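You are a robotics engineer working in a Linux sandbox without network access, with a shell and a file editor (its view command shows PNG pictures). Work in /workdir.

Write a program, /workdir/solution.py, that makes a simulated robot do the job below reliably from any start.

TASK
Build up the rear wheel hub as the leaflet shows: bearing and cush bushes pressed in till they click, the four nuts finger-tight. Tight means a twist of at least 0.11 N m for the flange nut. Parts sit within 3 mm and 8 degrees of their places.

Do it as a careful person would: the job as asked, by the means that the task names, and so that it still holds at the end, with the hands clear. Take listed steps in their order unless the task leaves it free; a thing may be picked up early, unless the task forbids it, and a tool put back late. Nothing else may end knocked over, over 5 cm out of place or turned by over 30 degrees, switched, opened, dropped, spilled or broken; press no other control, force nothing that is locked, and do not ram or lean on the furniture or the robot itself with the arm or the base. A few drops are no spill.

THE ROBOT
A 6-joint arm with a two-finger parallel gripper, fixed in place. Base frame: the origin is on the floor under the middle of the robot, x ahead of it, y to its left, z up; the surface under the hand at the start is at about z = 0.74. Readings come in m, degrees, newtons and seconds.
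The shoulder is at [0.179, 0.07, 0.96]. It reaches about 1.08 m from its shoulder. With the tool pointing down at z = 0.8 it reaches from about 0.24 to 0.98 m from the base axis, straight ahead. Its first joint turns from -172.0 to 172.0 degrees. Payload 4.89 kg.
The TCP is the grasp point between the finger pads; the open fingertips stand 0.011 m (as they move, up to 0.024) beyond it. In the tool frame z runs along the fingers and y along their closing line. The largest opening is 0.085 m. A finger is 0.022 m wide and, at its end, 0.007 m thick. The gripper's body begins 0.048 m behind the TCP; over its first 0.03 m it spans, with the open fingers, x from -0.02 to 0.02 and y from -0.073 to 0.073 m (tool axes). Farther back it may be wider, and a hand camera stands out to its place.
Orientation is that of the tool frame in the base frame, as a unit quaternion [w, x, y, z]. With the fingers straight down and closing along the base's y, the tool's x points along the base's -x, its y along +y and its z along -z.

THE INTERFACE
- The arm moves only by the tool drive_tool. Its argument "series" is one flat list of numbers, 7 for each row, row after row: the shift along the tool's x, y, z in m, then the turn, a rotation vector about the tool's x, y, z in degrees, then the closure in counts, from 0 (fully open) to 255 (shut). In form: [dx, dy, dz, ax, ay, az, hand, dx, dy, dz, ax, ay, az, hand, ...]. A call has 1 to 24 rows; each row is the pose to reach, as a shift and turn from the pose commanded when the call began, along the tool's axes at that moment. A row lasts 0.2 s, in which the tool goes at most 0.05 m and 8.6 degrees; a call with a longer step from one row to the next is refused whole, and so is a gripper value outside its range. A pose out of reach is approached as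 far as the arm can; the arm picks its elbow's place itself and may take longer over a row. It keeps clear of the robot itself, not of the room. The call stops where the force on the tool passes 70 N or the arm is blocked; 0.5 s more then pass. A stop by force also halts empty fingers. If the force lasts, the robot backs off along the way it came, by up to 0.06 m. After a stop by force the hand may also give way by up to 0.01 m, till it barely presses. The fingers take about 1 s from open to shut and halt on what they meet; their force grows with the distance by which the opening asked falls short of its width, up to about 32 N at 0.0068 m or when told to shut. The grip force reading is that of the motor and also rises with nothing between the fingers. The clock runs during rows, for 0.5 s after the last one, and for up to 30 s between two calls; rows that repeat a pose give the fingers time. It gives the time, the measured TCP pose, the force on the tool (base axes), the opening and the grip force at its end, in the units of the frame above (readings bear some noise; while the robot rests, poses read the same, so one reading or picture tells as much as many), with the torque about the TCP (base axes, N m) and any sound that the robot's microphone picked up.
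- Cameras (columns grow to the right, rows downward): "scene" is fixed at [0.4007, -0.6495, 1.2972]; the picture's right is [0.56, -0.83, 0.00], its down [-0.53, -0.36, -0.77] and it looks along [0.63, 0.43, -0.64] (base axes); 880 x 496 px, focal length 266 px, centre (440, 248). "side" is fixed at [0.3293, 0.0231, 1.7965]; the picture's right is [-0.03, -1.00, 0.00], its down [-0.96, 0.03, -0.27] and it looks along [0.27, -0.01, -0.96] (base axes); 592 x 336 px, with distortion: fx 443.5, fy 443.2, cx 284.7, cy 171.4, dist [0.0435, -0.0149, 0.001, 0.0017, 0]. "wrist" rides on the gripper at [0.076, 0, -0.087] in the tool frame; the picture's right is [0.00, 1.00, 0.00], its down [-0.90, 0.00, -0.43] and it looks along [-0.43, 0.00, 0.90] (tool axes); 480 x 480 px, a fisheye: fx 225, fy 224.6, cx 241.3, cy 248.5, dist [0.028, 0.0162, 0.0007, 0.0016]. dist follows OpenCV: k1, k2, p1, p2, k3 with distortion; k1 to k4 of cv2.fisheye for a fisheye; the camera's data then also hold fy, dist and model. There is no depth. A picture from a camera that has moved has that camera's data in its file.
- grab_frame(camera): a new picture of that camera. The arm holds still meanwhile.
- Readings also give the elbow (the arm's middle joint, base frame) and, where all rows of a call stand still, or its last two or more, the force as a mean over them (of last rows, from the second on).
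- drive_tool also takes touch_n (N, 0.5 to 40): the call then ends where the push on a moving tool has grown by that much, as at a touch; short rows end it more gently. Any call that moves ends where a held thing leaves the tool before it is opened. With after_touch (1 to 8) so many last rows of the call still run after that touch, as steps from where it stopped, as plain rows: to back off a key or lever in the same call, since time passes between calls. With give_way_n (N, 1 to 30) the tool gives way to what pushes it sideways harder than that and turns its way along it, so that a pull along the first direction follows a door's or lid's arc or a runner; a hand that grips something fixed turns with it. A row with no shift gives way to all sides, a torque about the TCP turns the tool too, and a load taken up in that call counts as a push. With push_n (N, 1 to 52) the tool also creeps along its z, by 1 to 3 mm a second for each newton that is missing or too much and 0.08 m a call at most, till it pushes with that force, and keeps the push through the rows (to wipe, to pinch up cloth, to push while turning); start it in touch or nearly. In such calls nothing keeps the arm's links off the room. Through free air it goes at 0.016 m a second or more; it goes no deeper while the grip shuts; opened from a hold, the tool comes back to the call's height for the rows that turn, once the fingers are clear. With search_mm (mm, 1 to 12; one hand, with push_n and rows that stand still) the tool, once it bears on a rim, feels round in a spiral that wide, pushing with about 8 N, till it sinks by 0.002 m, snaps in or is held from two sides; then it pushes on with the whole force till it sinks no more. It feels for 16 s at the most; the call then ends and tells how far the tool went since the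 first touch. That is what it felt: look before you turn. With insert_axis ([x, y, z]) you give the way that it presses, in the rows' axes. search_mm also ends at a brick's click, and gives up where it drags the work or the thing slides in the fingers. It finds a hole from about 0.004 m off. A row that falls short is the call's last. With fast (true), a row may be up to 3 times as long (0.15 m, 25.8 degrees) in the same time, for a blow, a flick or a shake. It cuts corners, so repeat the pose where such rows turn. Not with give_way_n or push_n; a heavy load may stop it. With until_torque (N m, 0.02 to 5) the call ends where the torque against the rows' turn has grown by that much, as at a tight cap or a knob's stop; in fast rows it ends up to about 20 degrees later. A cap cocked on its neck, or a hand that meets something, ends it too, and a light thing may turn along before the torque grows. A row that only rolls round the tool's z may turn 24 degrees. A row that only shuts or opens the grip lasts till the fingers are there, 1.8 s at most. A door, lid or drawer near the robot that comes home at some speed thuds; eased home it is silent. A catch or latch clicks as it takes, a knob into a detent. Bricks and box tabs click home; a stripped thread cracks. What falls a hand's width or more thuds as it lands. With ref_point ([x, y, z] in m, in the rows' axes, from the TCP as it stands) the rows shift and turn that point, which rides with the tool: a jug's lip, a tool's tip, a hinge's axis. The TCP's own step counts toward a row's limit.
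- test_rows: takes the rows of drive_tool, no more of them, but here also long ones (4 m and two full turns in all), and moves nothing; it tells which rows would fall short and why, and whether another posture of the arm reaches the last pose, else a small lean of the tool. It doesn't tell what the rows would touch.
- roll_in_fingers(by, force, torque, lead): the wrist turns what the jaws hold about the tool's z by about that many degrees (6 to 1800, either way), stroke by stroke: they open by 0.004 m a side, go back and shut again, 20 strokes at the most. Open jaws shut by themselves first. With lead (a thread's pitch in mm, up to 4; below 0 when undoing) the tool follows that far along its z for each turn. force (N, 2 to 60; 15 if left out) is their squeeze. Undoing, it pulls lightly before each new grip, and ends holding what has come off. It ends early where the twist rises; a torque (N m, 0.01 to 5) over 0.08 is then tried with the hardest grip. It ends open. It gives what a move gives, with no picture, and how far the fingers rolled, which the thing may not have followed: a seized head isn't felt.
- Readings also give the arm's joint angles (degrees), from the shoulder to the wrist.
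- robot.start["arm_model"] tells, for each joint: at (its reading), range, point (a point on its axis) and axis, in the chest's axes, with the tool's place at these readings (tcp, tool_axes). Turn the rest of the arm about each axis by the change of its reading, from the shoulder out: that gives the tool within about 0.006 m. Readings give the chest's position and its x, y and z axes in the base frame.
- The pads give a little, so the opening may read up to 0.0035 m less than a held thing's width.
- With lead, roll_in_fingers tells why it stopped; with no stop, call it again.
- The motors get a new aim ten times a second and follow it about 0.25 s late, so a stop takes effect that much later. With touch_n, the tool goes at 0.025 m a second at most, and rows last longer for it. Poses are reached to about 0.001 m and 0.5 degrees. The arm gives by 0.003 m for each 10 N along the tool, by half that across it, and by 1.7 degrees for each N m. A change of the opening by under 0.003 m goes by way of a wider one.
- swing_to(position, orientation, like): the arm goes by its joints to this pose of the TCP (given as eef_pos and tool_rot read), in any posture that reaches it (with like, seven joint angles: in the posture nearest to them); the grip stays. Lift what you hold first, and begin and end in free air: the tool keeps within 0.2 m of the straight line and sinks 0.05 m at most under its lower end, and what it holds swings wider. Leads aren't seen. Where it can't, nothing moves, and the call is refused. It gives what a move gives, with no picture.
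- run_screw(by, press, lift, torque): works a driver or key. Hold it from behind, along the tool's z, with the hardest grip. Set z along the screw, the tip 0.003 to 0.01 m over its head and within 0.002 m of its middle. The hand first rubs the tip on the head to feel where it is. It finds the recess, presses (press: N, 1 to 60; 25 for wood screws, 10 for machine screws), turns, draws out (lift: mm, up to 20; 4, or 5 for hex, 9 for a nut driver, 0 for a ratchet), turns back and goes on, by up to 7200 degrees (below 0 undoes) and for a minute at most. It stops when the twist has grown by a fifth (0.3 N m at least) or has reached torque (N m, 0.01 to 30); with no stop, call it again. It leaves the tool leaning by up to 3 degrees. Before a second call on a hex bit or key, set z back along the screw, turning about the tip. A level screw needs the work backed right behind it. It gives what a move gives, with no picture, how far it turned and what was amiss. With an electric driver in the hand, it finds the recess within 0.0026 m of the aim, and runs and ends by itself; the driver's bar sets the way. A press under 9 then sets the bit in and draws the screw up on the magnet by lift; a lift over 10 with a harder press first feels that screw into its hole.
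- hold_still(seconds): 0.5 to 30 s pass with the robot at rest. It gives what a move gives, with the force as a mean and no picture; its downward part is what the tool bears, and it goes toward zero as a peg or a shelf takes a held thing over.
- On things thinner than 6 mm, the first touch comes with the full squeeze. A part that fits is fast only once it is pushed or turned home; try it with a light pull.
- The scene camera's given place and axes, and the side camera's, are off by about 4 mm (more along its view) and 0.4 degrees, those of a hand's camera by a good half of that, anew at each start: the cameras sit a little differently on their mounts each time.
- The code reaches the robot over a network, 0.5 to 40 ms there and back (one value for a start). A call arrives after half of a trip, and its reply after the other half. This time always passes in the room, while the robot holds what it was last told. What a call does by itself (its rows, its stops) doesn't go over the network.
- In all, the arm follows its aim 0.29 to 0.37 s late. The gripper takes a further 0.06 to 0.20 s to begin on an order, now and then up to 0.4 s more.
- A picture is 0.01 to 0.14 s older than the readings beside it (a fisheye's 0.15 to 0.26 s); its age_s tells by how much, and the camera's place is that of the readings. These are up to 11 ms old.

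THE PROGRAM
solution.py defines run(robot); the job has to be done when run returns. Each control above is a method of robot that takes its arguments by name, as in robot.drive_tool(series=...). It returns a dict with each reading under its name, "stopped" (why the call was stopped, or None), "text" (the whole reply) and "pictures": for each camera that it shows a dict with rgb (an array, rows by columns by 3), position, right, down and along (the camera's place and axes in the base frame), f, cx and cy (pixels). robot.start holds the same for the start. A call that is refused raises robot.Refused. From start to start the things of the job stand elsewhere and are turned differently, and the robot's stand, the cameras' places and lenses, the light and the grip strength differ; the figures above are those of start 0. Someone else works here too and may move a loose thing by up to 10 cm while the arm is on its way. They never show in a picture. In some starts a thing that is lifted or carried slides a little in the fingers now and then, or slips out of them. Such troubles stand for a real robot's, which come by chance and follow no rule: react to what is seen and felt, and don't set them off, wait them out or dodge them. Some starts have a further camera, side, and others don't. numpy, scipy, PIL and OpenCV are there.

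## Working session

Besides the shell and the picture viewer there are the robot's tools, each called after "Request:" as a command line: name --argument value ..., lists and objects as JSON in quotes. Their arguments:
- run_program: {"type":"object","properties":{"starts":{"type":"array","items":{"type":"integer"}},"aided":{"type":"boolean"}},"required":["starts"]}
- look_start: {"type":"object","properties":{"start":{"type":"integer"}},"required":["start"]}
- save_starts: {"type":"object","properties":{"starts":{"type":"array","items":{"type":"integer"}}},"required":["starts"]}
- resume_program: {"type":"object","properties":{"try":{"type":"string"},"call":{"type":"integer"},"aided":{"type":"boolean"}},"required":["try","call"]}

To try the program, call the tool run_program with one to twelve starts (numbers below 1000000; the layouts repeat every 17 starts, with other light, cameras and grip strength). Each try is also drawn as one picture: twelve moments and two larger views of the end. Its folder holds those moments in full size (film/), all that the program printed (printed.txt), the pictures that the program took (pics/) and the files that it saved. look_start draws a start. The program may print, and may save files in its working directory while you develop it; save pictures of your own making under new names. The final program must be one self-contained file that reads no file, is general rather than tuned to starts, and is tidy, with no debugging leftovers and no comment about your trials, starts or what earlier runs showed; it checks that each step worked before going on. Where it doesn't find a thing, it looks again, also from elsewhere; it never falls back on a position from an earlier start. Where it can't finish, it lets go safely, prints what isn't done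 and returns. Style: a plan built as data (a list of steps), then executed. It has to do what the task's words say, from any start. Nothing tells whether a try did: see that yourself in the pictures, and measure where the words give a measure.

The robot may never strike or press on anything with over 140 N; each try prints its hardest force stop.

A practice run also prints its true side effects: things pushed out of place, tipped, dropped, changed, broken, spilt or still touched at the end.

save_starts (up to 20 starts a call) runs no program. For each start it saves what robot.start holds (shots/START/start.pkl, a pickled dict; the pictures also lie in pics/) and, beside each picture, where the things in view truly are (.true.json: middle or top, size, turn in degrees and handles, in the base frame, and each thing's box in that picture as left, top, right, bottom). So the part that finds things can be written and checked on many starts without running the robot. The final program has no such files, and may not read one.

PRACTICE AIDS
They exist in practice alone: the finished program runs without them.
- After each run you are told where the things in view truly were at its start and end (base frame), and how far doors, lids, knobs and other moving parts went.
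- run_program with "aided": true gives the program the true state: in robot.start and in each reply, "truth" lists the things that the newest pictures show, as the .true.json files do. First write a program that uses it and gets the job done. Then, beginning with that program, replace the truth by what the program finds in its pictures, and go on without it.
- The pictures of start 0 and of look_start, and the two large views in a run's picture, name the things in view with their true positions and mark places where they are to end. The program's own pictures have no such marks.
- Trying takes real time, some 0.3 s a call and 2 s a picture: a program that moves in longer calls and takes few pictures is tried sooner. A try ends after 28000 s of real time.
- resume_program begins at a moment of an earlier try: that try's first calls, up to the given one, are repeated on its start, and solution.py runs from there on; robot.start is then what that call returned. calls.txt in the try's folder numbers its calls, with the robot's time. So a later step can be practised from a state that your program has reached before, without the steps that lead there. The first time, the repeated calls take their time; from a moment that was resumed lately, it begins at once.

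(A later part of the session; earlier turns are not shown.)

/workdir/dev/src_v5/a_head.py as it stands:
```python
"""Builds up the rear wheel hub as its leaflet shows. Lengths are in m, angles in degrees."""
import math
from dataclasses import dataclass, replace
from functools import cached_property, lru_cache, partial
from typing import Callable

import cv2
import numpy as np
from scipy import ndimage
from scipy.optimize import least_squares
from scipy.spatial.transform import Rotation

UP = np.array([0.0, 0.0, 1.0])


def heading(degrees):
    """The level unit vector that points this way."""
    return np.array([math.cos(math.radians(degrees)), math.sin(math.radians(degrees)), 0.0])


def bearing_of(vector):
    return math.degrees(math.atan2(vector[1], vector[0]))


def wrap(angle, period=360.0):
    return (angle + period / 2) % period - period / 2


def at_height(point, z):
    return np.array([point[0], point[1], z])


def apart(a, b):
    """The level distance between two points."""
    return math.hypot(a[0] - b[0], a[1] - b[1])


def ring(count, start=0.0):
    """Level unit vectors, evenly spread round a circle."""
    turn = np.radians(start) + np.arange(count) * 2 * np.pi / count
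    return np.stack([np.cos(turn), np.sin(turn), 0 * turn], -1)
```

```bash
cd /workdir; cat src/a_head.py src/b_shapes.py src/c_view.py
```

```text
"""Builds up the rear wheel hub as its leaflet shows. Lengths are in m, angles in degrees."""
import math
from contextlib import contextmanager, suppress
from dataclasses import dataclass, replace
from functools import cached_property, lru_cache, partial
from typing import Callable

import cv2
import numpy as np
from scipy import ndimage
from scipy.optimize import least_squares
from scipy.spatial.transform import Rotation

UP = np.array([0.0, 0.0, 1.0])


def heading(degrees):
    """The level unit vector that points this way."""
    return np.array([math.cos(math.radians(degrees)), math.sin(math.radians(degrees)), 0.0])


def bearing_of(vector):
    return math.degrees(math.atan2(vector[1], vector[0]))


def wrap(angle, period=360.0):
    return (angle + period / 2) % period - period / 2


def at_height(point, z):
    return np.array([point[0], point[1], z])


def apart(a, b):
    """The level distance between two points."""
    return math.hypot(a[0] - b[0], a[1] - b[1])


def ring(count, start=0.0):
    """Level unit vectors, evenly spread round a circle."""
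    turn = np.radians(start) + np.arange(count) * 2 * np.pi / count
    return np.stack([np.cos(turn), np.sin(turn), 0 * turn], -1)


# ---------------------------------------------------------------- the parts and the hand


HUB_HEIGHT, PLATE_HALF, PLATE_HEIGHT, NOMINAL_TABLE = 0.088, 0.08, 0.02, 0.74
SPROCKET_RESTS = (0.014, 0.0)  # on its board, or on the bare table
POCKET_RING, STUD_RING, THREAD_PITCH = 0.037, 0.043, 0.00125

# Round marks as (radius of their ring, own radius, turn of the ring); a ring has four marks, or one in the middle.
HUB_HOLES = ((0.0, 0.01865, 0), (POCKET_RING, 0.01115, 0))
SPROCKET_HOLES = ((0.0, 0.0223, 0), (0.049, 0.0112, 0), (STUD_RING, 0.0044, 45))


def circle(centre, radius, count=40):
    return centre + radius * ring(count)


def mark_centres(marks, turn):
    """(centre, radius) of each mark of a pattern."""
    return [(spread * way, radius) for spread, radius, start in marks for way in ring(4 if spread else 1, turn + start)]


@dataclass(frozen=True)
class Kind:
    """A kind of part, as it stands on its foot."""
    name: str
    colour: str
    radius: float
    height: float
    bore: float           # the radius at which the hole in its top shows
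    width: float          # between the pads
    depth: float          # of the fingertips under its top
    body: tuple = ()      # (radius, height) of the circles that make its outline
    marks: tuple = ()     # what else shows, and at which heights
    mark_heights: tuple = ()
    relief: tuple = ()    # round marks, each with the height to which it stands
    aside: float = 0.0    # of the grip from its middle, along the closing line
    face: float = 0.0     # how far from its middle its top can be felt
    droop: float = 0.0    # by how much its top hangs down when it lies
    square: bool = False  # whether its turn matters, up to a quarter

    @cached_property
    def hull(self):
        """Points round its foot that span its body."""
        return np.concatenate([circle(height * UP, radius) for radius, height in self.body or ((self.radius, 0), (self.radius, self.height))])

    @cached_property
    def outlines(self):
        """Convex clouds of points round its foot whose outlines show in a picture."""
        return [self.hull] * bool(self.body) + [np.concatenate([circle(centre + height * UP, radius, 24) for height in self.mark_heights])
                       for centre, radius in mark_centres(self.marks, 0)]

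    def columns(self, foot, turn):
        """(middle of its top, radius) of each round column that it fills, standing there."""
        return [(foot + centre + height * UP, radius) for *mark, height in self.relief or [(0, self.radius, 0, self.height)]
                for centre, radius in mark_centres([mark], turn)]


TUBE = Kind("distance tube", "black", 0.009, 0.045, 0.0065, 0.018, 0.014, ((0.009, 0), (0.009, 0.045)))
BEARING = Kind("bearing", "blue", 0.0185, 0.012, 0.0064, 0.037, 0.0065, ((0.0185, 0), (0.0185, 0.012)))
BUSH = Kind("cush bush", "black", 0.011, 0.024, 0.0052, 0.022, 0.012, ((0.011, 0), (0.011, 0.024)))
NUT = Kind("flange nut", "brass", 0.009, 0.012, 0.0041, 0.015, 0.0065, ((0.009, 0), (0.009, 0.0015), (0.0071, 0.012)), droop=9)
COLLAR = Kind("axle collar", "brass", 0.01, 0.02, 0.0067, 0.02, 0.009, ((0.01, 0), (0.01, 0.02)))
CARRIER = Kind("sprocket carrier", "black", 0.054, 0.0375, 0.0118, 0.044, 0.0095, ((0.054, 0.018), (0.054, 0.026)),
               ((STUD_RING, 0.004, 45),), (0.026, 0.0415),
               ((0, 0.054, 0, 0.026), (0, 0.022, 0, 0.0375), (STUD_RING, 0.004, 45, 0.0415)), square=True)
CARRIER_DISC = replace(CARRIER, marks=())
SPROCKET = Kind("sprocket", "bright", 0.073, 0.006, 0.0223, 0.0528, 0.007, (), SPROCKET_HOLES, (0.006,),
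                aside=0.0467, face=0.033, square=True)
SMALL_KINDS = (TUBE, BEARING, BUSH, NUT, COLLAR)
UPRIGHT, LYING, UPSIDE_DOWN = 0, 90, 180


@dataclass(eq=False)
class Part:
    """A loose part and the spot under its middle; if it leans or lies, its foot points along its turn."""
    kind: Kind
    spot: np.ndarray
    turn: float = 0.0
    lean: float = UPRIGHT
    known: bool = False   # whether it has been seen from close by

    @property
    def height(self):
        return np.abs(heading(self.lean)) @ [self.kind.height, 2 * self.kind.radius, 0]

    @property
    def spread(self):
        return math.hypot(self.kind.radius, self.kind.height / 2 * bool(self.lean % 180))

    @property
    def middle(self):
        return self.spot + self.height / 2 * UP

    def to_room(self, points):
        """Where points are that are given round the foot of its kind."""
        droop, height = self.kind.droop * (self.lean == LYING), self.kind.height
        attitude = Rotation.from_euler("ZY", (self.turn, -self.lean - droop), degrees=True)
        return self.middle - math.radians(droop) * height * UP + attitude.apply(points - height / 2 * UP)


CAMERA_PLACE = np.array([0.076, 0, -0.087])


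def fingertip(opening):
    """How far the fingertips stand beyond the TCP."""
    return math.sqrt(0.057 ** 2 - (opening / 2 - 0.006) ** 2) - 0.03275


def hand_pieces(opening):
    """The hand as convex clouds of points in the tool frame: the fingers first, then the rest."""
    def piece(near, far):
        """From one rectangle (x from, x to, y from, y to, z) to another."""
        slices = np.linspace(near, far, 2 + int(abs(far[4] - near[4]) / 0.01))
        return np.array([(x, y, z) for x0, x1, y0, y1, z in slices
                         for x in np.linspace(x0, x1, 5) for y in np.linspace(y0, y1, 2 + int((y1 - y0) / 0.008))])

    tip, pad, elbow = fingertip(opening), opening / 2, 0.064 + 0.1 * opening
    finger = [piece((-0.011, 0.011, pad, pad + 0.0075, tip), (-0.012, 0.012, pad, pad + 0.013, tip - 0.036)),
              piece((-0.015, 0.015, pad, pad + 0.029, tip - 0.036), (-0.02, 0.02, 0.01, elbow, -0.058))]
    return finger + [points * [1, -1, 1] for points in finger] + [
        piece((-0.02, 0.02, -0.03, 0.03, -0.048), (-0.02, 0.02, -elbow, elbow, -0.058)),
        piece((-0.02, 0.02, -elbow, elbow, -0.058), (-0.02, 0.02, -elbow, elbow, -0.088)),
        piece((-0.059, -0.02, -0.02, 0.02, -0.076), (-0.059, -0.02, -0.02, 0.02, -0.115)),
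        piece((0.062, 0.092, -0.017, 0.017, -0.076), (0.04, 0.1, -0.017, 0.017, -0.1)),
        np.concatenate([circle(z * UP, 0.04, 24) for z in np.linspace(-0.088, -0.19, 6)]),
        np.concatenate([circle(z * UP, 0.06, 24) for z in np.linspace(-0.2, -0.3, 5)])]


@lru_cache
def hand_cloud(opening):
    return np.concatenate(hand_pieces(opening))


@dataclass
class Pose:
    """A pose of the TCP. yaw is the heading from the camera to the fingers; tilt leans the fingers that way, cant to its left."""
    place: np.ndarray
    yaw: float
    tilt: float = 0.0
    cant: float = 0.0

    @classmethod
    def leaning(cls, place, yaw, way, lean):
        """The pose whose fingers lean by so much toward the heading way."""
        ahead, left, down = math.sin(math.radians(lean)) * heading(way - yaw) + math.cos(math.radians(lean)) * UP
        return cls(place, yaw, math.degrees(math.atan2(ahead, down)), math.degrees(math.asin(left)))

    @property
    def angles(self):
        return np.array([self.yaw, self.tilt, self.cant])

    @cached_property
    def axes(self):
        return Rotation.from_euler("ZYX", self.angles * [1, -1, 1], degrees=True).as_matrix() * [-1, 1, -1]

    def shifted(self, by):
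        return replace(self, place=self.place + by)

    def backed_off(self, by):
        return self.shifted(-by * self.axes[:, 2])

    def to_room(self, points):
        return self.place + points @ self.axes.T

    def way_to(self, goal, step, turn):
        """Poses on the straight way to the goal, at most this step and turn apart."""
        shift, swing = goal.place - self.place, goal.angles - self.angles
        arc = math.hypot(swing[1], abs(swing[0]) + abs(swing[2]))
        count = max(1, math.ceil(np.linalg.norm(shift) / step), math.ceil(arc / turn))
        return [Pose(self.place + shift * part, *(self.angles + swing * part)) for part in np.arange(1, count + 1) / count]

# ---------------------------------------------------------------- seeing


class View:
    """A picture of the wrist's fisheye camera; mount is the error of its given place (shift, rotation vector)."""

    def __init__(self, picture, pose, opening, mount):
        self.image = picture["rgb"].astype(np.float32)
        u, _, vt = np.linalg.svd(np.array([picture["right"], picture["down"], picture["along"]], float).T)
        self.given = np.array(picture["position"], float), u @ vt
        self.focal = np.array([picture["f"], picture["fy"]])
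        self.centre = np.array([picture["cx"], picture["cy"]])
        self.dist = picture["dist"]
        self.pose = pose
        self.correct(mount)
        self.clear = cv2.circle(np.zeros(self.image.shape[:2], np.float32), tuple(int(c) for c in self.centre), 233, 1, -1)
        for points in hand_pieces(opening)[:6]:
            self.disregard(pose.to_room(points), 7)

    def correct(self, mount):
        place, axes = self.given
        self.place = place + axes @ mount[:3]
        self.axes = axes @ Rotation.from_rotvec(mount[3:]).as_matrix()

    def disregard(self, points, border):
        """Counts what shows of this convex body as hidden."""
        outline = cv2.convexHull(self.project(points).astype(np.int32))
        cv2.polylines(cv2.fillConvexPoly(self.clear, outline, 0), [outline], True, 0, border)

    @cached_property
    def tint(self):
        """The logarithms of red and of blue over green, less those of the green table."""
        colour = np.log(cv2.GaussianBlur(self.image, (0, 0), 0.6) + 6)
        tint = colour[..., ::2] - colour[..., 1:2]
        table = (tint.sum(-1) < -0.3) & (tint[..., 0] < 0) & (self.clear > 0)
        return tint - (np.median(tint[table], 0) if table.any() else -0.22)

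    @cached_property
    def shade(self):
        """Brightness as a share of that of the table nearby."""
        table = (np.linalg.norm(self.tint, axis=-1) < 0.09) * self.clear
        green = self.image[..., 1]
        level = np.full_like(green, np.sum(green * table) / (np.sum(table) + 1))
        for size, least in ((30, 0.0), (8, 0.5)):
            weight = table * (green > least * level)
            level = (cv2.GaussianBlur(green * weight, (0, 0), size) + 0.01 * level) / (cv2.GaussianBlur(weight, (0, 0), size) + 0.01)
        return green / (level + 1)

    @cached_property
    def cover(self):
        """How far each pixel shows something else than the green table, from 0 to 1."""
        return np.clip(np.maximum((np.linalg.norm(self.tint, axis=-1) - 0.06) / 0.2, (0.85 - self.shade) / 0.5), 0, 1).astype(np.float32)

    def _stretch(self, angle):
        a, k = angle * angle, self.dist
        return 1 + a * (k[0] + a * (k[1] + a * (k[2] + a * k[3])))

    def project(self, points):
        local = (np.asarray(points, float) - self.place) @ self.axes
        aside = np.hypot(local[..., 0], local[..., 1]) + 1e-12
        angle = np.arctan2(aside, local[..., 2])
        return local[..., :2] * (angle * self._stretch(angle) / aside)[..., None] * self.focal + self.centre

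    def sample(self, image, points):
        """The values of one of this view's images at points in the room."""
        return values_at(image, self.project(points))

    def shows(self, points):
        return self.sample(self.clear, points) > 0.99


def values_at(image, pixels):
    grid = pixels.astype(np.float32).reshape(-1, pixels.shape[-2], 2)
    values = cv2.remap(image.astype(np.float32, copy=False), grid[..., 0], grid[..., 1], cv2.INTER_CUBIC)
    return values.reshape(pixels.shape[:-1] + image.shape[2:])


class Grid:
    """A level, square raster whose rows follow each other along the heading."""

    def __init__(self, centre, half, cell, turn=0.0):
        self.centre, self.cell, self.half = at_height(centre, 0), cell, round(half / cell)
        self.axes = np.array([heading(turn), heading(turn + 90)])
        self.shape = (2 * self.half + 1,) * 2

    def point(self, index, z):
        return self.centre + (np.asarray(index) - self.half) * self.cell @ self.axes + z * UP

    def points(self, z):
        return self.point(np.moveaxis(np.indices(self.shape), 0, -1), z)

    def cells(self, points):
        index = np.rint((points - self.centre) @ self.axes.T / self.cell).astype(int) + self.half
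        return tuple(np.moveaxis(np.clip(index, 0, 2 * self.half), -1, 0))


def match_holes(views, image_of, grid, z, holes, radius, turns):
    """Where a disc with these holes best matches the views: its middle, its turn and the likeness, up to 1."""
    points, local = grid.points(z), Grid((0, 0), radius, grid.cell, bearing_of(grid.axes[0])).points(0)
    disc = (np.linalg.norm(local, axis=-1) < radius).astype(np.float32)
    disc /= disc.sum()
    patterns = []
    for turn in turns:
        pattern = np.all([np.linalg.norm(local - centre, axis=-1) > size for centre, size in mark_centres(holes, turn)], 0)
        pattern = pattern - np.sum(pattern * disc)
        patterns.append((pattern * disc / np.sqrt(np.sum(pattern ** 2 * disc))).astype(np.float32))
    likeness = []
    for view in views:
        flat = view.sample(image_of(view), points)
        spread = np.sqrt(np.maximum(cv2.filter2D(flat * flat, -1, disc) - cv2.filter2D(flat, -1, disc) ** 2, 0) + 0.003)
        weight = (cv2.filter2D(view.shows(points).astype(np.float32), -1, disc) > 0.85) / spread
        likeness.append([cv2.filter2D(flat, -1, pattern) * weight for pattern in patterns])
    if len(views) > 1:
        likeness = np.sort(ndimage.maximum_filter(np.array(likeness), size=(1, 1, 3, 3)), 0)[-2:]
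    likeness = np.mean(likeness, 0)
    best = np.unravel_index(likeness.argmax(), likeness.shape)
    return grid.point(best[1:], z), turns[best[0]], likeness[best]


def brightness(view):
    return np.log(view.image.mean(-1) + 10)


def greyness(view):
    return -2 * np.linalg.norm(view.tint - (0.23, 0.17), axis=-1)


class Outline:
    """Evenly spread marks on the outline of a convex cloud of pixels, which follow the cloud as it moves."""

    def __init__(self, pixels):
        corners = cv2.convexHull(pixels.astype(np.float32), returnPoints=False).ravel()
        following = np.roll(corners, -1)
        sides = pixels[following] - pixels[corners]
        lengths = np.linalg.norm(sides, axis=1) + 1e-9
        ends = np.cumsum(lengths)
        marks = np.linspace(0, ends[-1], int(np.clip(ends[-1] / 2.5, 12, 64)), endpoint=False) + 1e-6
        side = np.searchsorted(ends, marks)
        self.first, self.second = corners[side], following[side]
        self.part = (1 - (ends[side] - marks) / lengths[side])[:, None]
        self.normals = sides[side] @ [[0, -1], [1, 0]] / lengths[side, None]
        self.normals *= np.sign(np.sum(self.normals * (self.marks(pixels) - pixels.mean(0))))

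    def marks(self, pixels):
        return pixels[self.first] * (1 - self.part) + pixels[self.second] * self.part

    def edges(self, view, pixels, reach, against_table):
        """The strongest edge within reach of each mark, and whether there is one; None where the hand is in the way."""
        offsets = np.arange(-reach - 1.5, reach + 1.6, 0.25)
        marks = self.marks(pixels)
        lines = marks[:, None] + offsets[:, None] * self.normals[:, None]
        if against_table:
            slope = -ndimage.gaussian_filter1d(values_at(view.cover, lines), 3, axis=1, order=1) * 4
        else:
            colours = np.sqrt(values_at(view.image, lines).clip(0)) / 4
            slope = np.linalg.norm(ndimage.gaussian_filter1d(colours, 2.5, axis=1, order=1), axis=2) * 4
        each, best = np.arange(len(marks)), slope[:, 6:-6].argmax(1) + 6
        before, peak, after = (slope[each, best + shift] for shift in (-1, 0, 1))
        offset = offsets[best] + 0.125 * (before - after) / np.minimum(before - 2 * peak + after, -1e-9)
        seen = values_at(view.clear, marks) > 0.99
        return marks + offset[:, None] * self.normals, seen & (peak >= np.maximum(before, after)) & (peak > 0.06), seen


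@dataclass
class Fit:
    values: np.ndarray
    support: float    # the share of the outline in view that lies on an edge


def fit_outlines(views, clouds, guess, scale, reaches, against_table=False):
    """Fits values, whose likely errors are scale, so that the outlines of clouds(view, values), in pixels, lie on edges.

    There is one round for each reach. Against the table, blur may swell the whole outline by a pixel or so.
    """
    guess, scale = np.array(guess, float), np.array(scale, float)
    steps, swell = np.zeros(len(guess)), 0.0
    for reach in reaches:
        found = []
        for view in views:
            outlines = [(Outline(pixels), pixels) for pixels in clouds(view, guess + steps * scale)]
            found.append([(outline, *outline.edges(view, pixels, reach + swell / 2, against_table)) for outline, pixels in outlines])

        def gaps(trial):
            return np.concatenate([np.sum((edges - outline.marks(pixels)) * outline.normals, 1)[good]
                                   for view, sets in zip(views, found)
                                   for pixels, (outline, edges, good, _) in zip(clouds(view, guess + trial * scale), sets)])

        def swelling(gap):
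            return np.clip(gap.mean(), 0, 1.4) if against_table and gap.size else 0.0

        def misfit(trial):
            gap = gaps(trial)
            return np.concatenate([gap - swelling(gap), 0.05 * trial])

        steps = least_squares(misfit, steps, loss="soft_l1", f_scale=0.25, max_nfev=8).x
        swell = swelling(gaps(steps))
    in_view = np.concatenate([seen for sets in found for *_, seen in sets])
    return Fit(guess + steps * scale, np.sum(np.abs(gaps(steps) - swell) < 0.65 * reaches[-1]) / max(in_view.sum(), in_view.size / 2))
```

```bash
cd /workdir; cat src/d_arm.py src/e_hub.py
```

```text
# ---------------------------------------------------------------- moving

BODY_RADIUS, ARM_LENGTH, WRIST_LENGTH, WRIST_AHEAD, WRIST_ASIDE, WRIST_RANGE = 0.155, 0.812, 0.242, 0.1, 0.133, 171
HOUSING = 0.05 * np.concatenate([ring(8), 0.7 * (ring(8) - UP), [-UP]])


class Trouble(Exception):
    """Something has not gone as it should, and is worth another try."""


class Stuck(Exception):
    """The job cannot go on."""


class Arm:
    """The robot's controls in terms of poses; clicks counts the catches heard to take, less those heard to let go."""

    def __init__(self, robot):
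        self.robot, self.reading = robot, robot.start
        self.closure, self.mount = 0.0, np.zeros(6)
        self.clicks, self.popped = 0, False
        self.shoulder = np.add(self.reading["chest position"], self.reading["arm_model"]["point"][0])

    def call(self, control, **arguments):
        try:
            self.reading = getattr(self.robot, control)(**arguments)
        except self.robot.Refused as refusal:
            raise Trouble(f"{control} was refused: {refusal}") from refusal
        heard = self.reading.get("heard") or ""
        self.clicks += heard.count("snap") - heard.count("pop")
        self.popped |= "pop" in heard
        return self.reading["stopped"]

    @property
    def place(self):
        return np.array(self.reading["eef_pos"], float)

    @property
    def axes(self):
        return Rotation.from_quat(np.roll(self.reading["tool_rot"], -1)).as_matrix()

    @property
    def opening(self):
        return self.reading["opening"]

    @property
    def wrist(self):
        return self.reading["joint angles"][-1]

    @property
    def twist(self):
        """The torque against turning a nut down."""
        return self.reading["torque"][2]

    @property
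    def pose(self):
        """The pose as measured, with the yaw counted as the wrist is wound."""
        wound = self.reading["joint angles"][0] - self.wrist
        yaw, tilt, cant = Rotation.from_matrix(self.axes * [-1, 1, -1]).as_euler("ZYX", degrees=True)
        return Pose(self.place, wound + wrap(yaw - wound), -tilt, cant)

    def step_to(self, pose):
        turn = Rotation.from_matrix(self.axes.T @ pose.axes).as_rotvec(degrees=True)
        return *((pose.place - self.place) @ self.axes), *turn

    def drive(self, steps, **options):
        """Runs these steps, each a shift and a turn in the tool's axes; tells why they were stopped, if they were."""
        return self.call("drive_tool", series=[float(number) for step in steps for number in (*step, self.closure)], **options)

    def posture(self, pose):
        """The wrist's three corners at this pose, from the hand to the forearm, and how far the hand is rolled."""
        wrist, (across, _, along) = pose.backed_off(WRIST_LENGTH).place, pose.axes.T
        plane = bearing_of(wrist - self.shoulder) - math.degrees(math.asin(min(1, WRIST_ASIDE / apart(wrist, self.shoulder))))
        left = heading(plane + 90)
        ahead = np.cross(along, left) / math.sqrt(1 - (along @ left) ** 2)
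        roll = math.degrees(math.atan2(across @ np.cross(along, ahead), -across @ ahead))
        corners = wrist - np.cumsum([0 * UP, WRIST_AHEAD * ahead, WRIST_ASIDE * left], 0)
        return corners, pose.yaw - plane + wrap(roll - pose.yaw + plane)

    def reaches(self, pose):
        (*_, forearm), roll = self.posture(pose)
        clear_of_body = apart(forearm, self.shoulder) > BODY_RADIUS + 0.9 * max(0, self.shoulder[2] + 0.01 - forearm[2])
        return clear_of_body and math.dist(forearm, self.shoulder) <= ARM_LENGTH and abs(roll) <= WRIST_RANGE

    def within_reach(self, pose):
        """The pose, drawn in toward the shoulder as far as needed."""
        stretch = self.posture(pose)[0][2] - self.shoulder
        return pose.shifted(-1.15 * max(0, np.linalg.norm(stretch) - ARM_LENGTH) * heading(bearing_of(stretch)))

    def cloud(self, pose, opening):
        """Points on the hand, the wrist and the forearm at this pose; all but the fingers are set low, as a margin."""
        hand, (first, second, third) = hand_cloud(opening), self.posture(pose)[0]
        spine = np.concatenate([np.linspace(1.15 * first - 0.15 * second, second, 4), np.linspace(second, 1.1 * third - 0.1 * second, 5),
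                                np.linspace(third, 0.7 * third + 0.3 * self.shoulder, 6)])
        return np.concatenate([pose.to_room(hand) - 0.006 * (hand[:, 2:] < -0.03) * UP, (spine[:, None] + HOUSING).reshape(-1, 3)])

    def move(self, *goals, step=0.047):
        """Goes through free air on straight lines, as far as they are within reach, and comes to rest."""
        poses = [self.pose]
        for start, goal in zip((self.pose, *goals), goals):
            for pose in start.way_to(goal, step, 7.8):
                poses += poses[-1].way_to(self.within_reach(pose), step + 0.001, 8.1)
        poses = poses[1:] + poses[-1:]
        for first in range(0, len(poses), 22):
            rows = poses[first:first + 22]
            if self.drive(map(self.step_to, rows)) or math.dist(self.place, rows[-1].place) > 0.02:
                raise Trouble(f"the arm was stopped: {self.reading['stopped'] or 'it fell short'}")

    def settle(self, goal):
        """Goes to a pose by the joints, which is more exact than rows are, but not straight."""
        self.call("swing_to", position=goal.place.tolist(), like=self.reading["joint angles"],
                  orientation=np.roll(Rotation.from_matrix(goal.axes).as_quat(), 1).tolist())

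    def feel(self, shift, force, step=0.001):
        """Makes this shift slowly till the push has grown by this force; tells whether it has."""
        count = min(24, math.ceil(np.linalg.norm(shift) / step))
        return bool(self.drive([(*(shift @ self.axes) * (row + 1) / count, 0, 0, 0) for row in range(count)], touch_n=force))

    def set_opening(self, opening):
        """Sets the opening that the next move takes up."""
        self.closure = float(np.clip(255 * (1 - opening / 0.085), 0, 255))

    def grip(self, opening):
        self.set_opening(opening)
        self.drive([np.zeros(6)])

    def look(self):
        return View(self.robot.grab_frame(camera="wrist")["pictures"]["wrist"], self.pose, self.opening, self.mount)

    def look_from(self, *poses):
        self.move(*poses)
        return self.look()


# ---------------------------------------------------------------- the hub


@dataclass
class Hub:
    """The middle of the hub's top face, and the heading from the bench's front to its back, in line with two pockets."""
    top: np.ndarray
    turn: float

    def __post_init__(self):
        self.columns = [(self.spot(0, 0, 0.06), 0.069), (self.top, 0.056)]

    @property
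    def table(self):
        return self.top[2] - HUB_HEIGHT

    def spot(self, back, left, height):
        """A point given from the hub's foot."""
        return self.top + back * heading(self.turn) + left * heading(self.turn + 90) + (height - HUB_HEIGHT) * UP

    def offsets(self, point):
        """How far a point lies behind the hub, and to its left."""
        return (point - self.top) @ heading(self.turn), (point - self.top) @ heading(self.turn + 90)

    def solids(self):
        """Clouds of points round its plate, and round its body as built so far."""
        plate = [self.spot(back, left, height) for back in np.linspace(-PLATE_HALF, PLATE_HALF, 9)
                 for left in np.linspace(-PLATE_HALF, PLATE_HALF, 9) for height in (0, PLATE_HEIGHT)]
        return plate, np.concatenate([circle(top, radius) for top, radius in self.columns + [(self.spot(0, 0, 0), 0.069)]])

    def in_sight(self, view, points):
        """Whether its broad columns leave these points in view."""
        free = np.ones(points.shape[:-1], bool)
        for top, radius in self.columns:
            if radius > 0.05:
                share = (top[2] - points[..., 2:]) / (view.place[2] - points[..., 2:])
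                free &= (share[..., 0] < 0) | (np.linalg.norm(points + share * (view.place - points) - top, axis=-1) > radius)
        return free

    def resting_levels(self, points, reach):
        """The lowest and the highest level at which something of this reach can rest over each of these points."""
        away = np.linalg.norm((points - self.top)[..., :2], axis=-1)
        lowest = self.table + PLATE_HEIGHT * (np.abs(self.offsets(points)).max(0) < PLATE_HALF - 0.003)
        highest = np.full(away.shape, self.table + PLATE_HEIGHT)
        for top, radius in self.columns:
            beyond = np.linalg.norm((points - top)[..., :2], axis=-1) - radius
            np.maximum(lowest, top[2] - np.where(away < 0.05, 0.025, 0.006), out=lowest, where=beyond < -0.002)
            np.maximum(highest, top[2], out=highest, where=beyond < reach)
        return lowest - 0.003, highest + 0.003


def find_hub(arm):
    """Sweeps the room till the hub's holes show, and returns their rough place."""
    level = NOMINAL_TABLE + HUB_HEIGHT
    arm.set_opening(0.085)
    with suppress(Trouble):
        arm.move(Pose(at_height(arm.place, NOMINAL_TABLE + 0.36), arm.pose.yaw))
    for radius, bearings in ((0.55, (-65, -30, 5, 40)), (0.62, (-82, -48, -12, 22, 58))):
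        bearings = sorted(bearings, reverse=bearing_of(arm.place) > np.mean(bearings))
        poses = [Pose(at_height(radius * heading(way), NOMINAL_TABLE + 0.36), way, 20) for way in bearings]
        with suppress(Trouble):
            arm.settle(poses[0])
        views = [arm.look_from(pose) for pose in poses]
        top, _, likeness = match_holes(views, brightness, Grid((0.45, 0), 0.85, 0.003), level, HUB_HOLES, 0.053, range(0, 90, 15))
        if likeness < 0.6:
            continue
        facing = bearing_of(top)
        view = arm.look_from(Pose(top + 0.2 * UP, facing), Pose(top + 0.11 * UP, facing))
        top, turn, likeness = match_holes([view], brightness, Grid(top, 0.085, 0.001), level, HUB_HOLES, 0.053, range(0, 90, 3))
        if likeness > 0.5:
            return Hub(top, facing + wrap(turn - facing, 90))
        arm.move(Pose(top + 0.27 * UP, facing))
    raise Trouble("the hub is nowhere to be seen")


def measure_hub(arm, hub):
    """Touches the hub and views it all round, which gives both its place and the error of the camera's mount."""
    arm.set_opening(0)
    beside_pockets = hub.top + POCKET_RING * heading(hub.turn + 135)
    arm.move(Pose(beside_pockets + 0.05 * UP, hub.turn + 45))
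    if not arm.feel(-0.045 * UP, 2):
        raise Trouble("the hub's top is not where it was seen")
    level = arm.place[2] - fingertip(0)
    arm.set_opening(0.085)
    hub = Hub(at_height(hub.top, level), hub.turn)
    views = [arm.look_from(Pose(hub.spot(back, left, HUB_HEIGHT + height), hub.turn + yaw)) for back, left, height, yaw in (
        (0, 0, 0.075, 45), (0, 0, 0.075, 120), (0, 0, 0.15, 90), (0, 0.08, 0.12, 0), (0, -0.08, 0.12, 0),
        (0, 0, 0.075, -40), (0, 0, 0.075, -120), (0, -0.06, 0.15, -90), (0, 0, 0.12, -20))]

    def holes(view, values):
        view.correct(values[3:])
        return [view.project(circle(at_height(values, level) + centre, radius)) for centre, radius in mark_centres(HUB_HOLES, values[2])]

    fit = fit_outlines(views, holes, [*hub.top[:2], hub.turn, *np.zeros(6)], [0.002, 0.002, 2, *[0.002] * 3, *[0.005] * 3], (7, 3, 1.5))
    if fit.support < 0.5:
        raise Trouble("the hub's holes do not show clearly")
    arm.mount = fit.values[3:]
    return Hub(at_height(fit.values, level), fit.values[2])
```

```bash
cd /workdir; cat src/f_bench.py src/f_stray.py
```

```text
# ---------------------------------------------------------------- the bench


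def warmth(view, points):
    """Well over 0 on brass, well under 0 on blue."""
    return view.sample(view.tint, points) @ [1, -1]


def has_colour(views, part):
    """Whether the colour of its kind shows on a part; a bearing on its rim may show no blue."""
    points = part.to_room(np.concatenate([circle(up * part.kind.height * UP, out * part.kind.radius, 12)
                                          for up, out in ((1, 0.3), (1, 0.7), (0.6, 0.7), (0.3, 0.5))]))
    coldest, warmest = np.median([np.percentile(warmth(view, points), (20, 80)) for view in views], 0)
    colour = "blue" if coldest < -0.2 else "brass" if warmest > 0.35 else "black"
    return colour == part.kind.colour or (colour == "black" and part.kind is BEARING and part.lean == LYING)


def top_shows(views, part):
    """Whether close views bear out that a part stands: a bearing shows its broad blue seal, brass a dark bore."""
    def round_top(view, values, radius):
        return values(view, circle(part.spot + part.height * UP, radius))

    def light(view, points):
        return view.sample(brightness(view), points)

    kind = part.kind
    if kind is BEARING:
        return all(np.mean(round_top(views[-1], warmth, radius) < -0.2) > 0.75 for radius in (0.0105, 0.0145))
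    return kind.colour != "brass" or max(
        np.median(round_top(view, light, kind.bore + 0.0012) - round_top(view, light, kind.bore - 0.0012)) for view in views) > 0.12


def fit_part(views, part, reaches):
    """The part as the views show it near where it is thought to be, and the share of its outline that fits."""
    def placed(values):
        return Part(part.kind, at_height(values, part.spot[2]), values[2], part.lean)

    def clouds(view, values):
        return [view.project(placed(values).to_room(points)) for points in part.kind.outlines]

    leeway = [0.003, 0.003, 15 if part.lean == LYING else 3 * part.kind.square]
    fit = fit_outlines(views, clouds, [*part.spot[:2], part.turn], leeway, reaches, against_table=not part.kind.marks)
    return placed(fit.values), fit.support


def recognise(views, spot, reaches, may_lie, close_to=None):
    """The small part that stands or lies near this spot, and the share of its outline that fits.

    In close views, close_to is the kind that is expected.
    """
    def credible(part):
        return has_colour(views, part) and (not close_to or part.lean == LYING or top_shows(views, part))

    def best_of(guesses):
        fits = [fit_part(views, guess, reaches) for guess in guesses if has_colour(views, guess)]
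        return max([(part, support) for part, support in fits if credible(part)],
                   key=lambda fit: fit[1] + 0.12 * (fit[0].kind is close_to), default=(None, 0))

    standing = best_of([Part(kind, spot) for kind in SMALL_KINDS] + [Part(NUT, spot, lean=UPSIDE_DOWN)] * bool(close_to))
    if standing[1] > 0.9 or not may_lie:
        return standing
    lying = best_of(Part(kind, spot, turn, LYING) for kind in SMALL_KINDS for turn in range(0, 360 if kind is NUT else 180, 45))
    return lying if lying[1] > max(0.6, standing[1] + 0.12) else standing


def find_sprocket(views, grid, table, reaches):
    """The sprocket, on whichever rest it fits best, and the share of its outline that fits."""
    turns, fits = np.arange(0, 90, 3000 * grid.cell), [(None, 0)]
    for rest in SPROCKET_RESTS:
        top, turn, likeness = match_holes(views, greyness, grid, table + rest + SPROCKET.height, SPROCKET_HOLES, 0.066, turns)
        if likeness > 0.3:
            nearest = sorted(views, key=lambda view: apart(view.place, top))[:3]
            fits.append(fit_part(nearest, Part(SPROCKET, at_height(top, table + rest), turn), reaches))
    return max(fits, key=lambda fit: fit[1])


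def turn_of_carrier(view, spot):
    """The rough turn of the carrier, from where its studs shine."""
    rings = spot + 0.036 * UP + (STUD_RING + np.linspace(-0.003, 0.003, 5))[:, None, None] * ring(180)
    shine = np.where(view.shows(rings), view.sample(brightness(view), rings), np.nan)
    shine = np.nan_to_num(shine - np.nanmedian(shine)).mean(0).reshape(4, 45).sum(0)
    return 2 * ndimage.gaussian_filter1d(shine, 2, mode="wrap").argmax() - 45


def examine(views, part, table):
    """What close views show where this part is thought to be, and the share of its outline that fits."""
    reaches = (8, 3, 2)
    if part.kind is SPROCKET:
        return find_sprocket(views, Grid(part.spot, 0.085, 0.001), table, reaches[1:])
    if part.kind is CARRIER:
        spot = fit_part(views, Part(CARRIER_DISC, part.spot), reaches)[0].spot
        return fit_part(views, Part(CARRIER, spot, turn_of_carrier(views[-1], spot)), reaches[1:])
    return recognise(views, part.spot, reaches, True, part.kind)


def offset_in_fingers(view, part):
    """How far along the tool's x a part in the fingers shows from where it is thought to be; 0 if it is too dim to tell."""
    kind, across = part.kind, view.pose.axes[:, 0]
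    if kind.square:
        found, support = fit_part([view], part, (5, 2))
        return (found.spot - part.spot) @ across if support > 0.45 else math.inf
    offsets = np.arange(-0.007, 0.007, 0.0001)
    tops = (part.spot + kind.height * UP + offsets[:, None] * across)[:, None]
    outside, inside = (view.sample(brightness(view), tops + (kind.bore + more) * ring(40)) for more in (0.0007, -0.0007))
    contrast = np.sort(outside - inside)[:, :24].mean(1)
    return offsets[contrast.argmax()] if contrast.max() > 0.34 else 0.0


def disc(radius, size=None):
    span = np.arange(-round(size or radius), round(size or radius) + 1)
    return (np.hypot(span, span[:, None]) <= radius).astype(np.uint8)


def large_patches(mask, side):
    """What of the mask a square of so many cells a side can cover, turned any way."""
    span = np.arange(-side, side + 1)
    squares = [np.maximum(np.abs(span * x + span[:, None] * y), np.abs(span * y - span[:, None] * x)) <= side / 2
               for x, y, _ in ring(40)[:10]]
    return np.any([cv2.morphologyEx(mask.astype(np.uint8), cv2.MORPH_OPEN, square.astype(np.uint8)) for square in squares], 0)


def peaks(image, size, least):
    return np.argwhere((image == ndimage.maximum_filter(image, size)) & (image > least))


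class Bench:
    """A map of the bench round the hub, made from views of it: the loose parts, and how high other things stand."""

    def __init__(self, hub, views, earlier=None):
        self.hub, self.views = hub, views
        self.grid = Grid(hub.top, 0.56, 0.002, hub.turn)
        self.points = self.grid.points(hub.table)
        self.back, self.left = hub.offsets(self.points)
        self.plate = np.maximum(np.abs(self.back), np.abs(self.left)) < PLATE_HALF + 0.002
        self.covered = np.maximum(self.hull(0.004), self.hull(0.018) * self.hull(0.03)) * ~self.plate
        self.large = large_patches(self.covered > 0.4, 24)
        sprocket, support = find_sprocket(views, Grid(hub.top, 0.5, 0.003), hub.table, (3, 2, 1.3))
        LOG("sprocket", None, support)
        found = self.find_carrier() + [sprocket] * int(support > 0.5) + self.find_small_parts(may_lie=bool(earlier))
        known = [part for part in earlier.parts if part.known] if earlier else []
        self.parts = [next((old for old in known if apart(old.spot, new.spot) < 0.004), new) for new in found]
        self.low = self.low_things()
        self.tall = earlier.tall if earlier else self.tall_things()

    def hull(self, height):
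        """How far each cell at this height is covered in all the views that show it."""
        points = self.points + height * UP
        return np.min([np.where(view.shows(points), view.sample(view.cover, points), 1) for view in self.views], 0).clip(0, 1)

    def around(self, point, radius):
        return np.hypot(*np.moveaxis(self.points - point, -1, 0)[:2]) <= radius

    def best_views(self, point):
        """The nearest views in which neither the hand nor the hub hides the point."""
        def hidden(view):
            ray = point + np.linspace(0, 0.4, 40)[:, None] * (view.place - point) - self.hub.top
            return np.any((np.hypot(ray[:, 0], ray[:, 1]) < 0.07) & (ray[:, 2] < 0.01)) or not view.shows(circle(point, 0.012)).all()
        return sorted((view for view in self.views if not hidden(view)), key=lambda view: apart(view.place, point))[:3]

    def find_small_parts(self, may_lie):
        small = self.covered * ~ndimage.binary_dilation(self.large, iterations=2) * (np.abs(self.left) < 0.53)
        parts = []
        for cell in peaks(cv2.GaussianBlur(small, (0, 0), 3.5), 11, 0.17):
            spot = self.grid.point(cell, self.hub.table)
            views = self.best_views(spot)
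            part, support = recognise(views, spot, (4, 2, 1.3), may_lie) if views else (None, 0)
            if support > 0.4 and all(apart(part.spot, other.spot) > 0.015 for other in parts):
                parts.append(part)
        return parts

    def find_carrier(self):
        covered = self.hull(0.022) * ~self.plate
        inner, rim = disc(26).astype(np.float32), (disc(37) - disc(30, 37)).astype(np.float32)
        roundness = cv2.filter2D(covered, -1, inner / inner.sum()) - cv2.filter2D(covered, -1, rim / rim.sum())
        return [Part(CARRIER, self.grid.point(cell, self.hub.table)) for cell in peaks(roundness, 30, 0.62)]

    def low_things(self):
        """The heights of what is neither a part nor the hub, all counted as low."""
        heights = np.where(self.covered > 0.4, 0.03, 0.0)
        for part in self.parts:
            if part.kind is SPROCKET:
                heights[self.around(part.spot, 0.125) & (heights > 0)] = 0.01
            else:
                heights[self.around(part.spot, 1.3 * part.spread + 0.004)] = 0
        return np.maximum(heights * ndimage.binary_opening(heights, disc(3)), self.plate * PLATE_HEIGHT).astype(np.float32)

    def tall_things(self):
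        """The heights of the wall and of the large things in front of it: leaflets, which lean back."""
        free = ndimage.binary_opening(self.low < 0.015, np.ones((3, 3)))
        wall = np.percentile(np.max(np.where(free, self.back, -1), 0), 75)
        standing = self.large & ~free & (self.back > 0.14) & (self.back < wall - 0.02) & (free.mean(0) > 0.2)
        front = ndimage.grey_erosion(np.min(np.where(standing, self.back, 1), 0), 5)
        return np.maximum(np.clip(2.9 * (self.back - front), 0, 0.28), self.back > wall).astype(np.float32)

    def add_stray(self, stray):
        """Enters a fallen part, in place of whatever the map had made of it."""
        self.parts = [part for part in self.parts if part.kind.square != stray.kind.square or apart(part.spot, stray.spot) > 0.015] + [stray]
        near = self.around(stray.spot, stray.spread + 0.04) & ~self.plate
        np.minimum(self.low, np.clip(stray.spot[2] - self.hub.table, 0, 0.01), out=self.low, where=near)

    def heights(self, but):
        """How high things stand over the table, but for one part."""
        heights = np.maximum(self.low, self.tall)
        parts = [(part.spot + (part.height + 0.004) * UP, part.spread + 0.002) for part in self.parts if part is not but]
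        for top, radius in self.hub.columns + parts:
            np.maximum(heights, top[2] - self.hub.table, out=heights, where=self.around(top, radius))
        return heights


class Space:
    """The room round a part, for planning how to get at it."""

    def __init__(self, bench, part):
        self.bench, self.grid, self.table = bench, bench.grid, bench.hub.table
        self.heights = bench.heights(part)
        self.margins = [cv2.dilate(self.heights + 0.002 * cells * (self.heights > 0.03), disc(cells)) for cells in (1, 3, 6)]
        self.room = ndimage.distance_transform_edt(self.heights == 0) * self.grid.cell

    def crowding(self, clouds):
        """A cost that grows as these clouds of points come nearer to other things, and is endless if they touch."""
        points = np.concatenate(clouds)
        heights, cells = points[:, 2] - self.table, self.grid.cells(points)
        return (math.inf, 1.5, 0.4, 0)[sum(np.all(heights > margin[cells]) for margin in self.margins)]

    def poor_sight(self, part, pose):
        """A cost for what hides a part from the camera at this pose, and for what shows behind it instead of the table."""
        camera = pose.to_room(CAMERA_PLACE)

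        def blocked(height, span):
            rim = circle(part.spot + height * UP, part.spread + 0.002, 8)
            rays = rim + np.linspace(*span, 30)[:, None, None] * (camera - rim)
            return np.any((rays[..., 2] > self.table) & (rays[..., 2] < self.table + self.heights[self.grid.cells(rays)]), 0).mean()

        return blocked(0.004, (0.05, 1)) + 2 * blocked(part.height, (0.02, 1)) + 1.5 * blocked(part.height, (-0.5, 0))

    def free_spot(self):
        """A roomy place within easy reach, not far from the hub."""
        bench = self.bench
        away = np.linalg.norm(bench.points[..., :2], axis=-1)
        merit = np.minimum(self.room, 0.11) - 0.1 * np.hypot(bench.back, bench.left) - 0.3 * np.maximum(0.52 - away, 0)
        merit[(away > 0.75) | (away < 0.42) | (bench.back > 0.05)] = -1
        return self.grid.point(np.unravel_index(merit.argmax(), merit.shape), self.table)


# ---------------------------------------------------------------- parts that have fallen


def news(before, view, kind, anchor):
    """How far each pixel speaks for (up to 1) or against a part of this kind that has come since the earlier view from there."""
    old, new = (np.log(cv2.GaussianBlur(each.image, (0, 0), 0.7) + 15) for each in (before, view))
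    old = ndimage.shift(old, (*(view.project(anchor) - before.project(anchor))[::-1], 0), order=1) + np.median(new - old, (0, 1))
    change = np.clip((np.maximum(new - cv2.dilate(old, None), cv2.erode(old, None) - new).max(-1) - 0.05) / 0.25, 0, 1)
    warm = view.tint @ [1, -1]
    neutral = np.maximum((greyness(view) + 0.55) / 0.25, (0.3 - view.shade) / 0.1)
    likely = {"brass": (warm - 0.35) / 0.4, "blue": np.maximum(neutral, (-warm - 0.1) / 0.2)}.get(kind.colour, neutral).clip(0, 1)
    return ((likely * (0.35 + 1.15 * change) - 0.5) * view.clear * before.clear).astype(np.float32)


def window(view, image, part):
    """The values of an image round the part, and how far the part covers each of them."""
    outline = cv2.convexHull(np.rint(8 * view.project(part.to_room(part.kind.hull))).astype(np.int32))
    first = np.clip(outline.min((0, 1)) // 8, 0, len(image) - 1)
    last = np.maximum(outline.max((0, 1)) // 8 + 2, first + 1)
    values = image[first[1]:last[1], first[0]:last[0]]
    return values, cv2.fillConvexPoly(np.zeros(values.shape, np.uint8), outline - 8 * first, 255, cv2.LINE_AA, 3) / 255


def newcomers(earlier, views, kind, hub):
    """Parts of this kind, in any attitude, that show in the views and not in the earlier ones; the clearest first."""
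    images = [news(*pair, kind, hub.top) for pair in zip(earlier, views)]
    grid, random = Grid(hub.top, 0.32, 0.004, hub.turn), np.random.default_rng(0)
    lowest, highest = hub.resting_levels(grid.points(0), 0.3 * kind.radius)
    points = np.array([grid.points(hub.table + height) for height in np.arange(0.006, 0.135, 0.006)])
    possible = (points[..., 2] > lowest + 0.006) & (points[..., 2] < highest + max(kind.radius, kind.height / 2))
    seen = [possible & hub.in_sight(view, points + 0.006 * UP) for view in views]
    pixels = [view.project(points) for view in views]

    def placed(values):
        """The part with this middle and this axis."""
        foot = values[3:] * -np.sign(values[5])
        part = Part(kind, values[:3], bearing_of(foot), math.degrees(math.acos(-foot[2])))
        return replace(part, spot=part.spot - part.height / 2 * UP)

    def windows(part):
        return [window(view, image, part) for view, image in zip(views, images) if hub.in_sight(view, part.middle + 0.006 * UP)]

    def merit(values):
        part, cell = placed(values), grid.cells(values[:3])
        sunk = values[2] - min(kind.radius, kind.height / 2) < lowest[cell] or part.to_room(kind.hull)[:, 2].min() < hub.table - 0.003
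        if sunk or part.spot[2] > highest[cell] or apart(values, middle) > 0.006 + kind.radius:
            return -math.inf
        return sum(np.sum(image * cover) for image, cover in windows(part))

    for _ in range(3):
        rough = sum(values_at(cv2.GaussianBlur(image.clip(-0.1), (0, 0), 400 * kind.radius), where) * free
                    for image, where, free in zip(images, pixels, seen))
        middle = points[np.unravel_index(rough.argmax(), rough.shape)]
        tries = np.hstack([random.normal(middle, 0.003 + 0.15 * kind.radius, (200, 3)), random.normal(size=(200, 3))])
        for spread in np.geomspace(0.6, 0.04, 14):
            tries[:, 3:] /= np.linalg.norm(tries[:, 3:], axis=1, keepdims=True)
            best = np.array(sorted(tries, key=merit)[-8:])
            tries = np.vstack([best, random.normal(np.repeat(best, 8, 0), spread * np.repeat([0.003 + 0.2 * kind.radius, 0.7], 3))])
        part = placed(best[-1])
        support = sum(np.sum(image * cover) / (np.sum(cover) + 1) for image, cover in windows(part))
        LOG("newcomer", None, part, support, hub)
        if support < 0.55:
            return
        yield part
        for image, cover in windows(part):
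            image[:] = np.minimum(image, 0)
```

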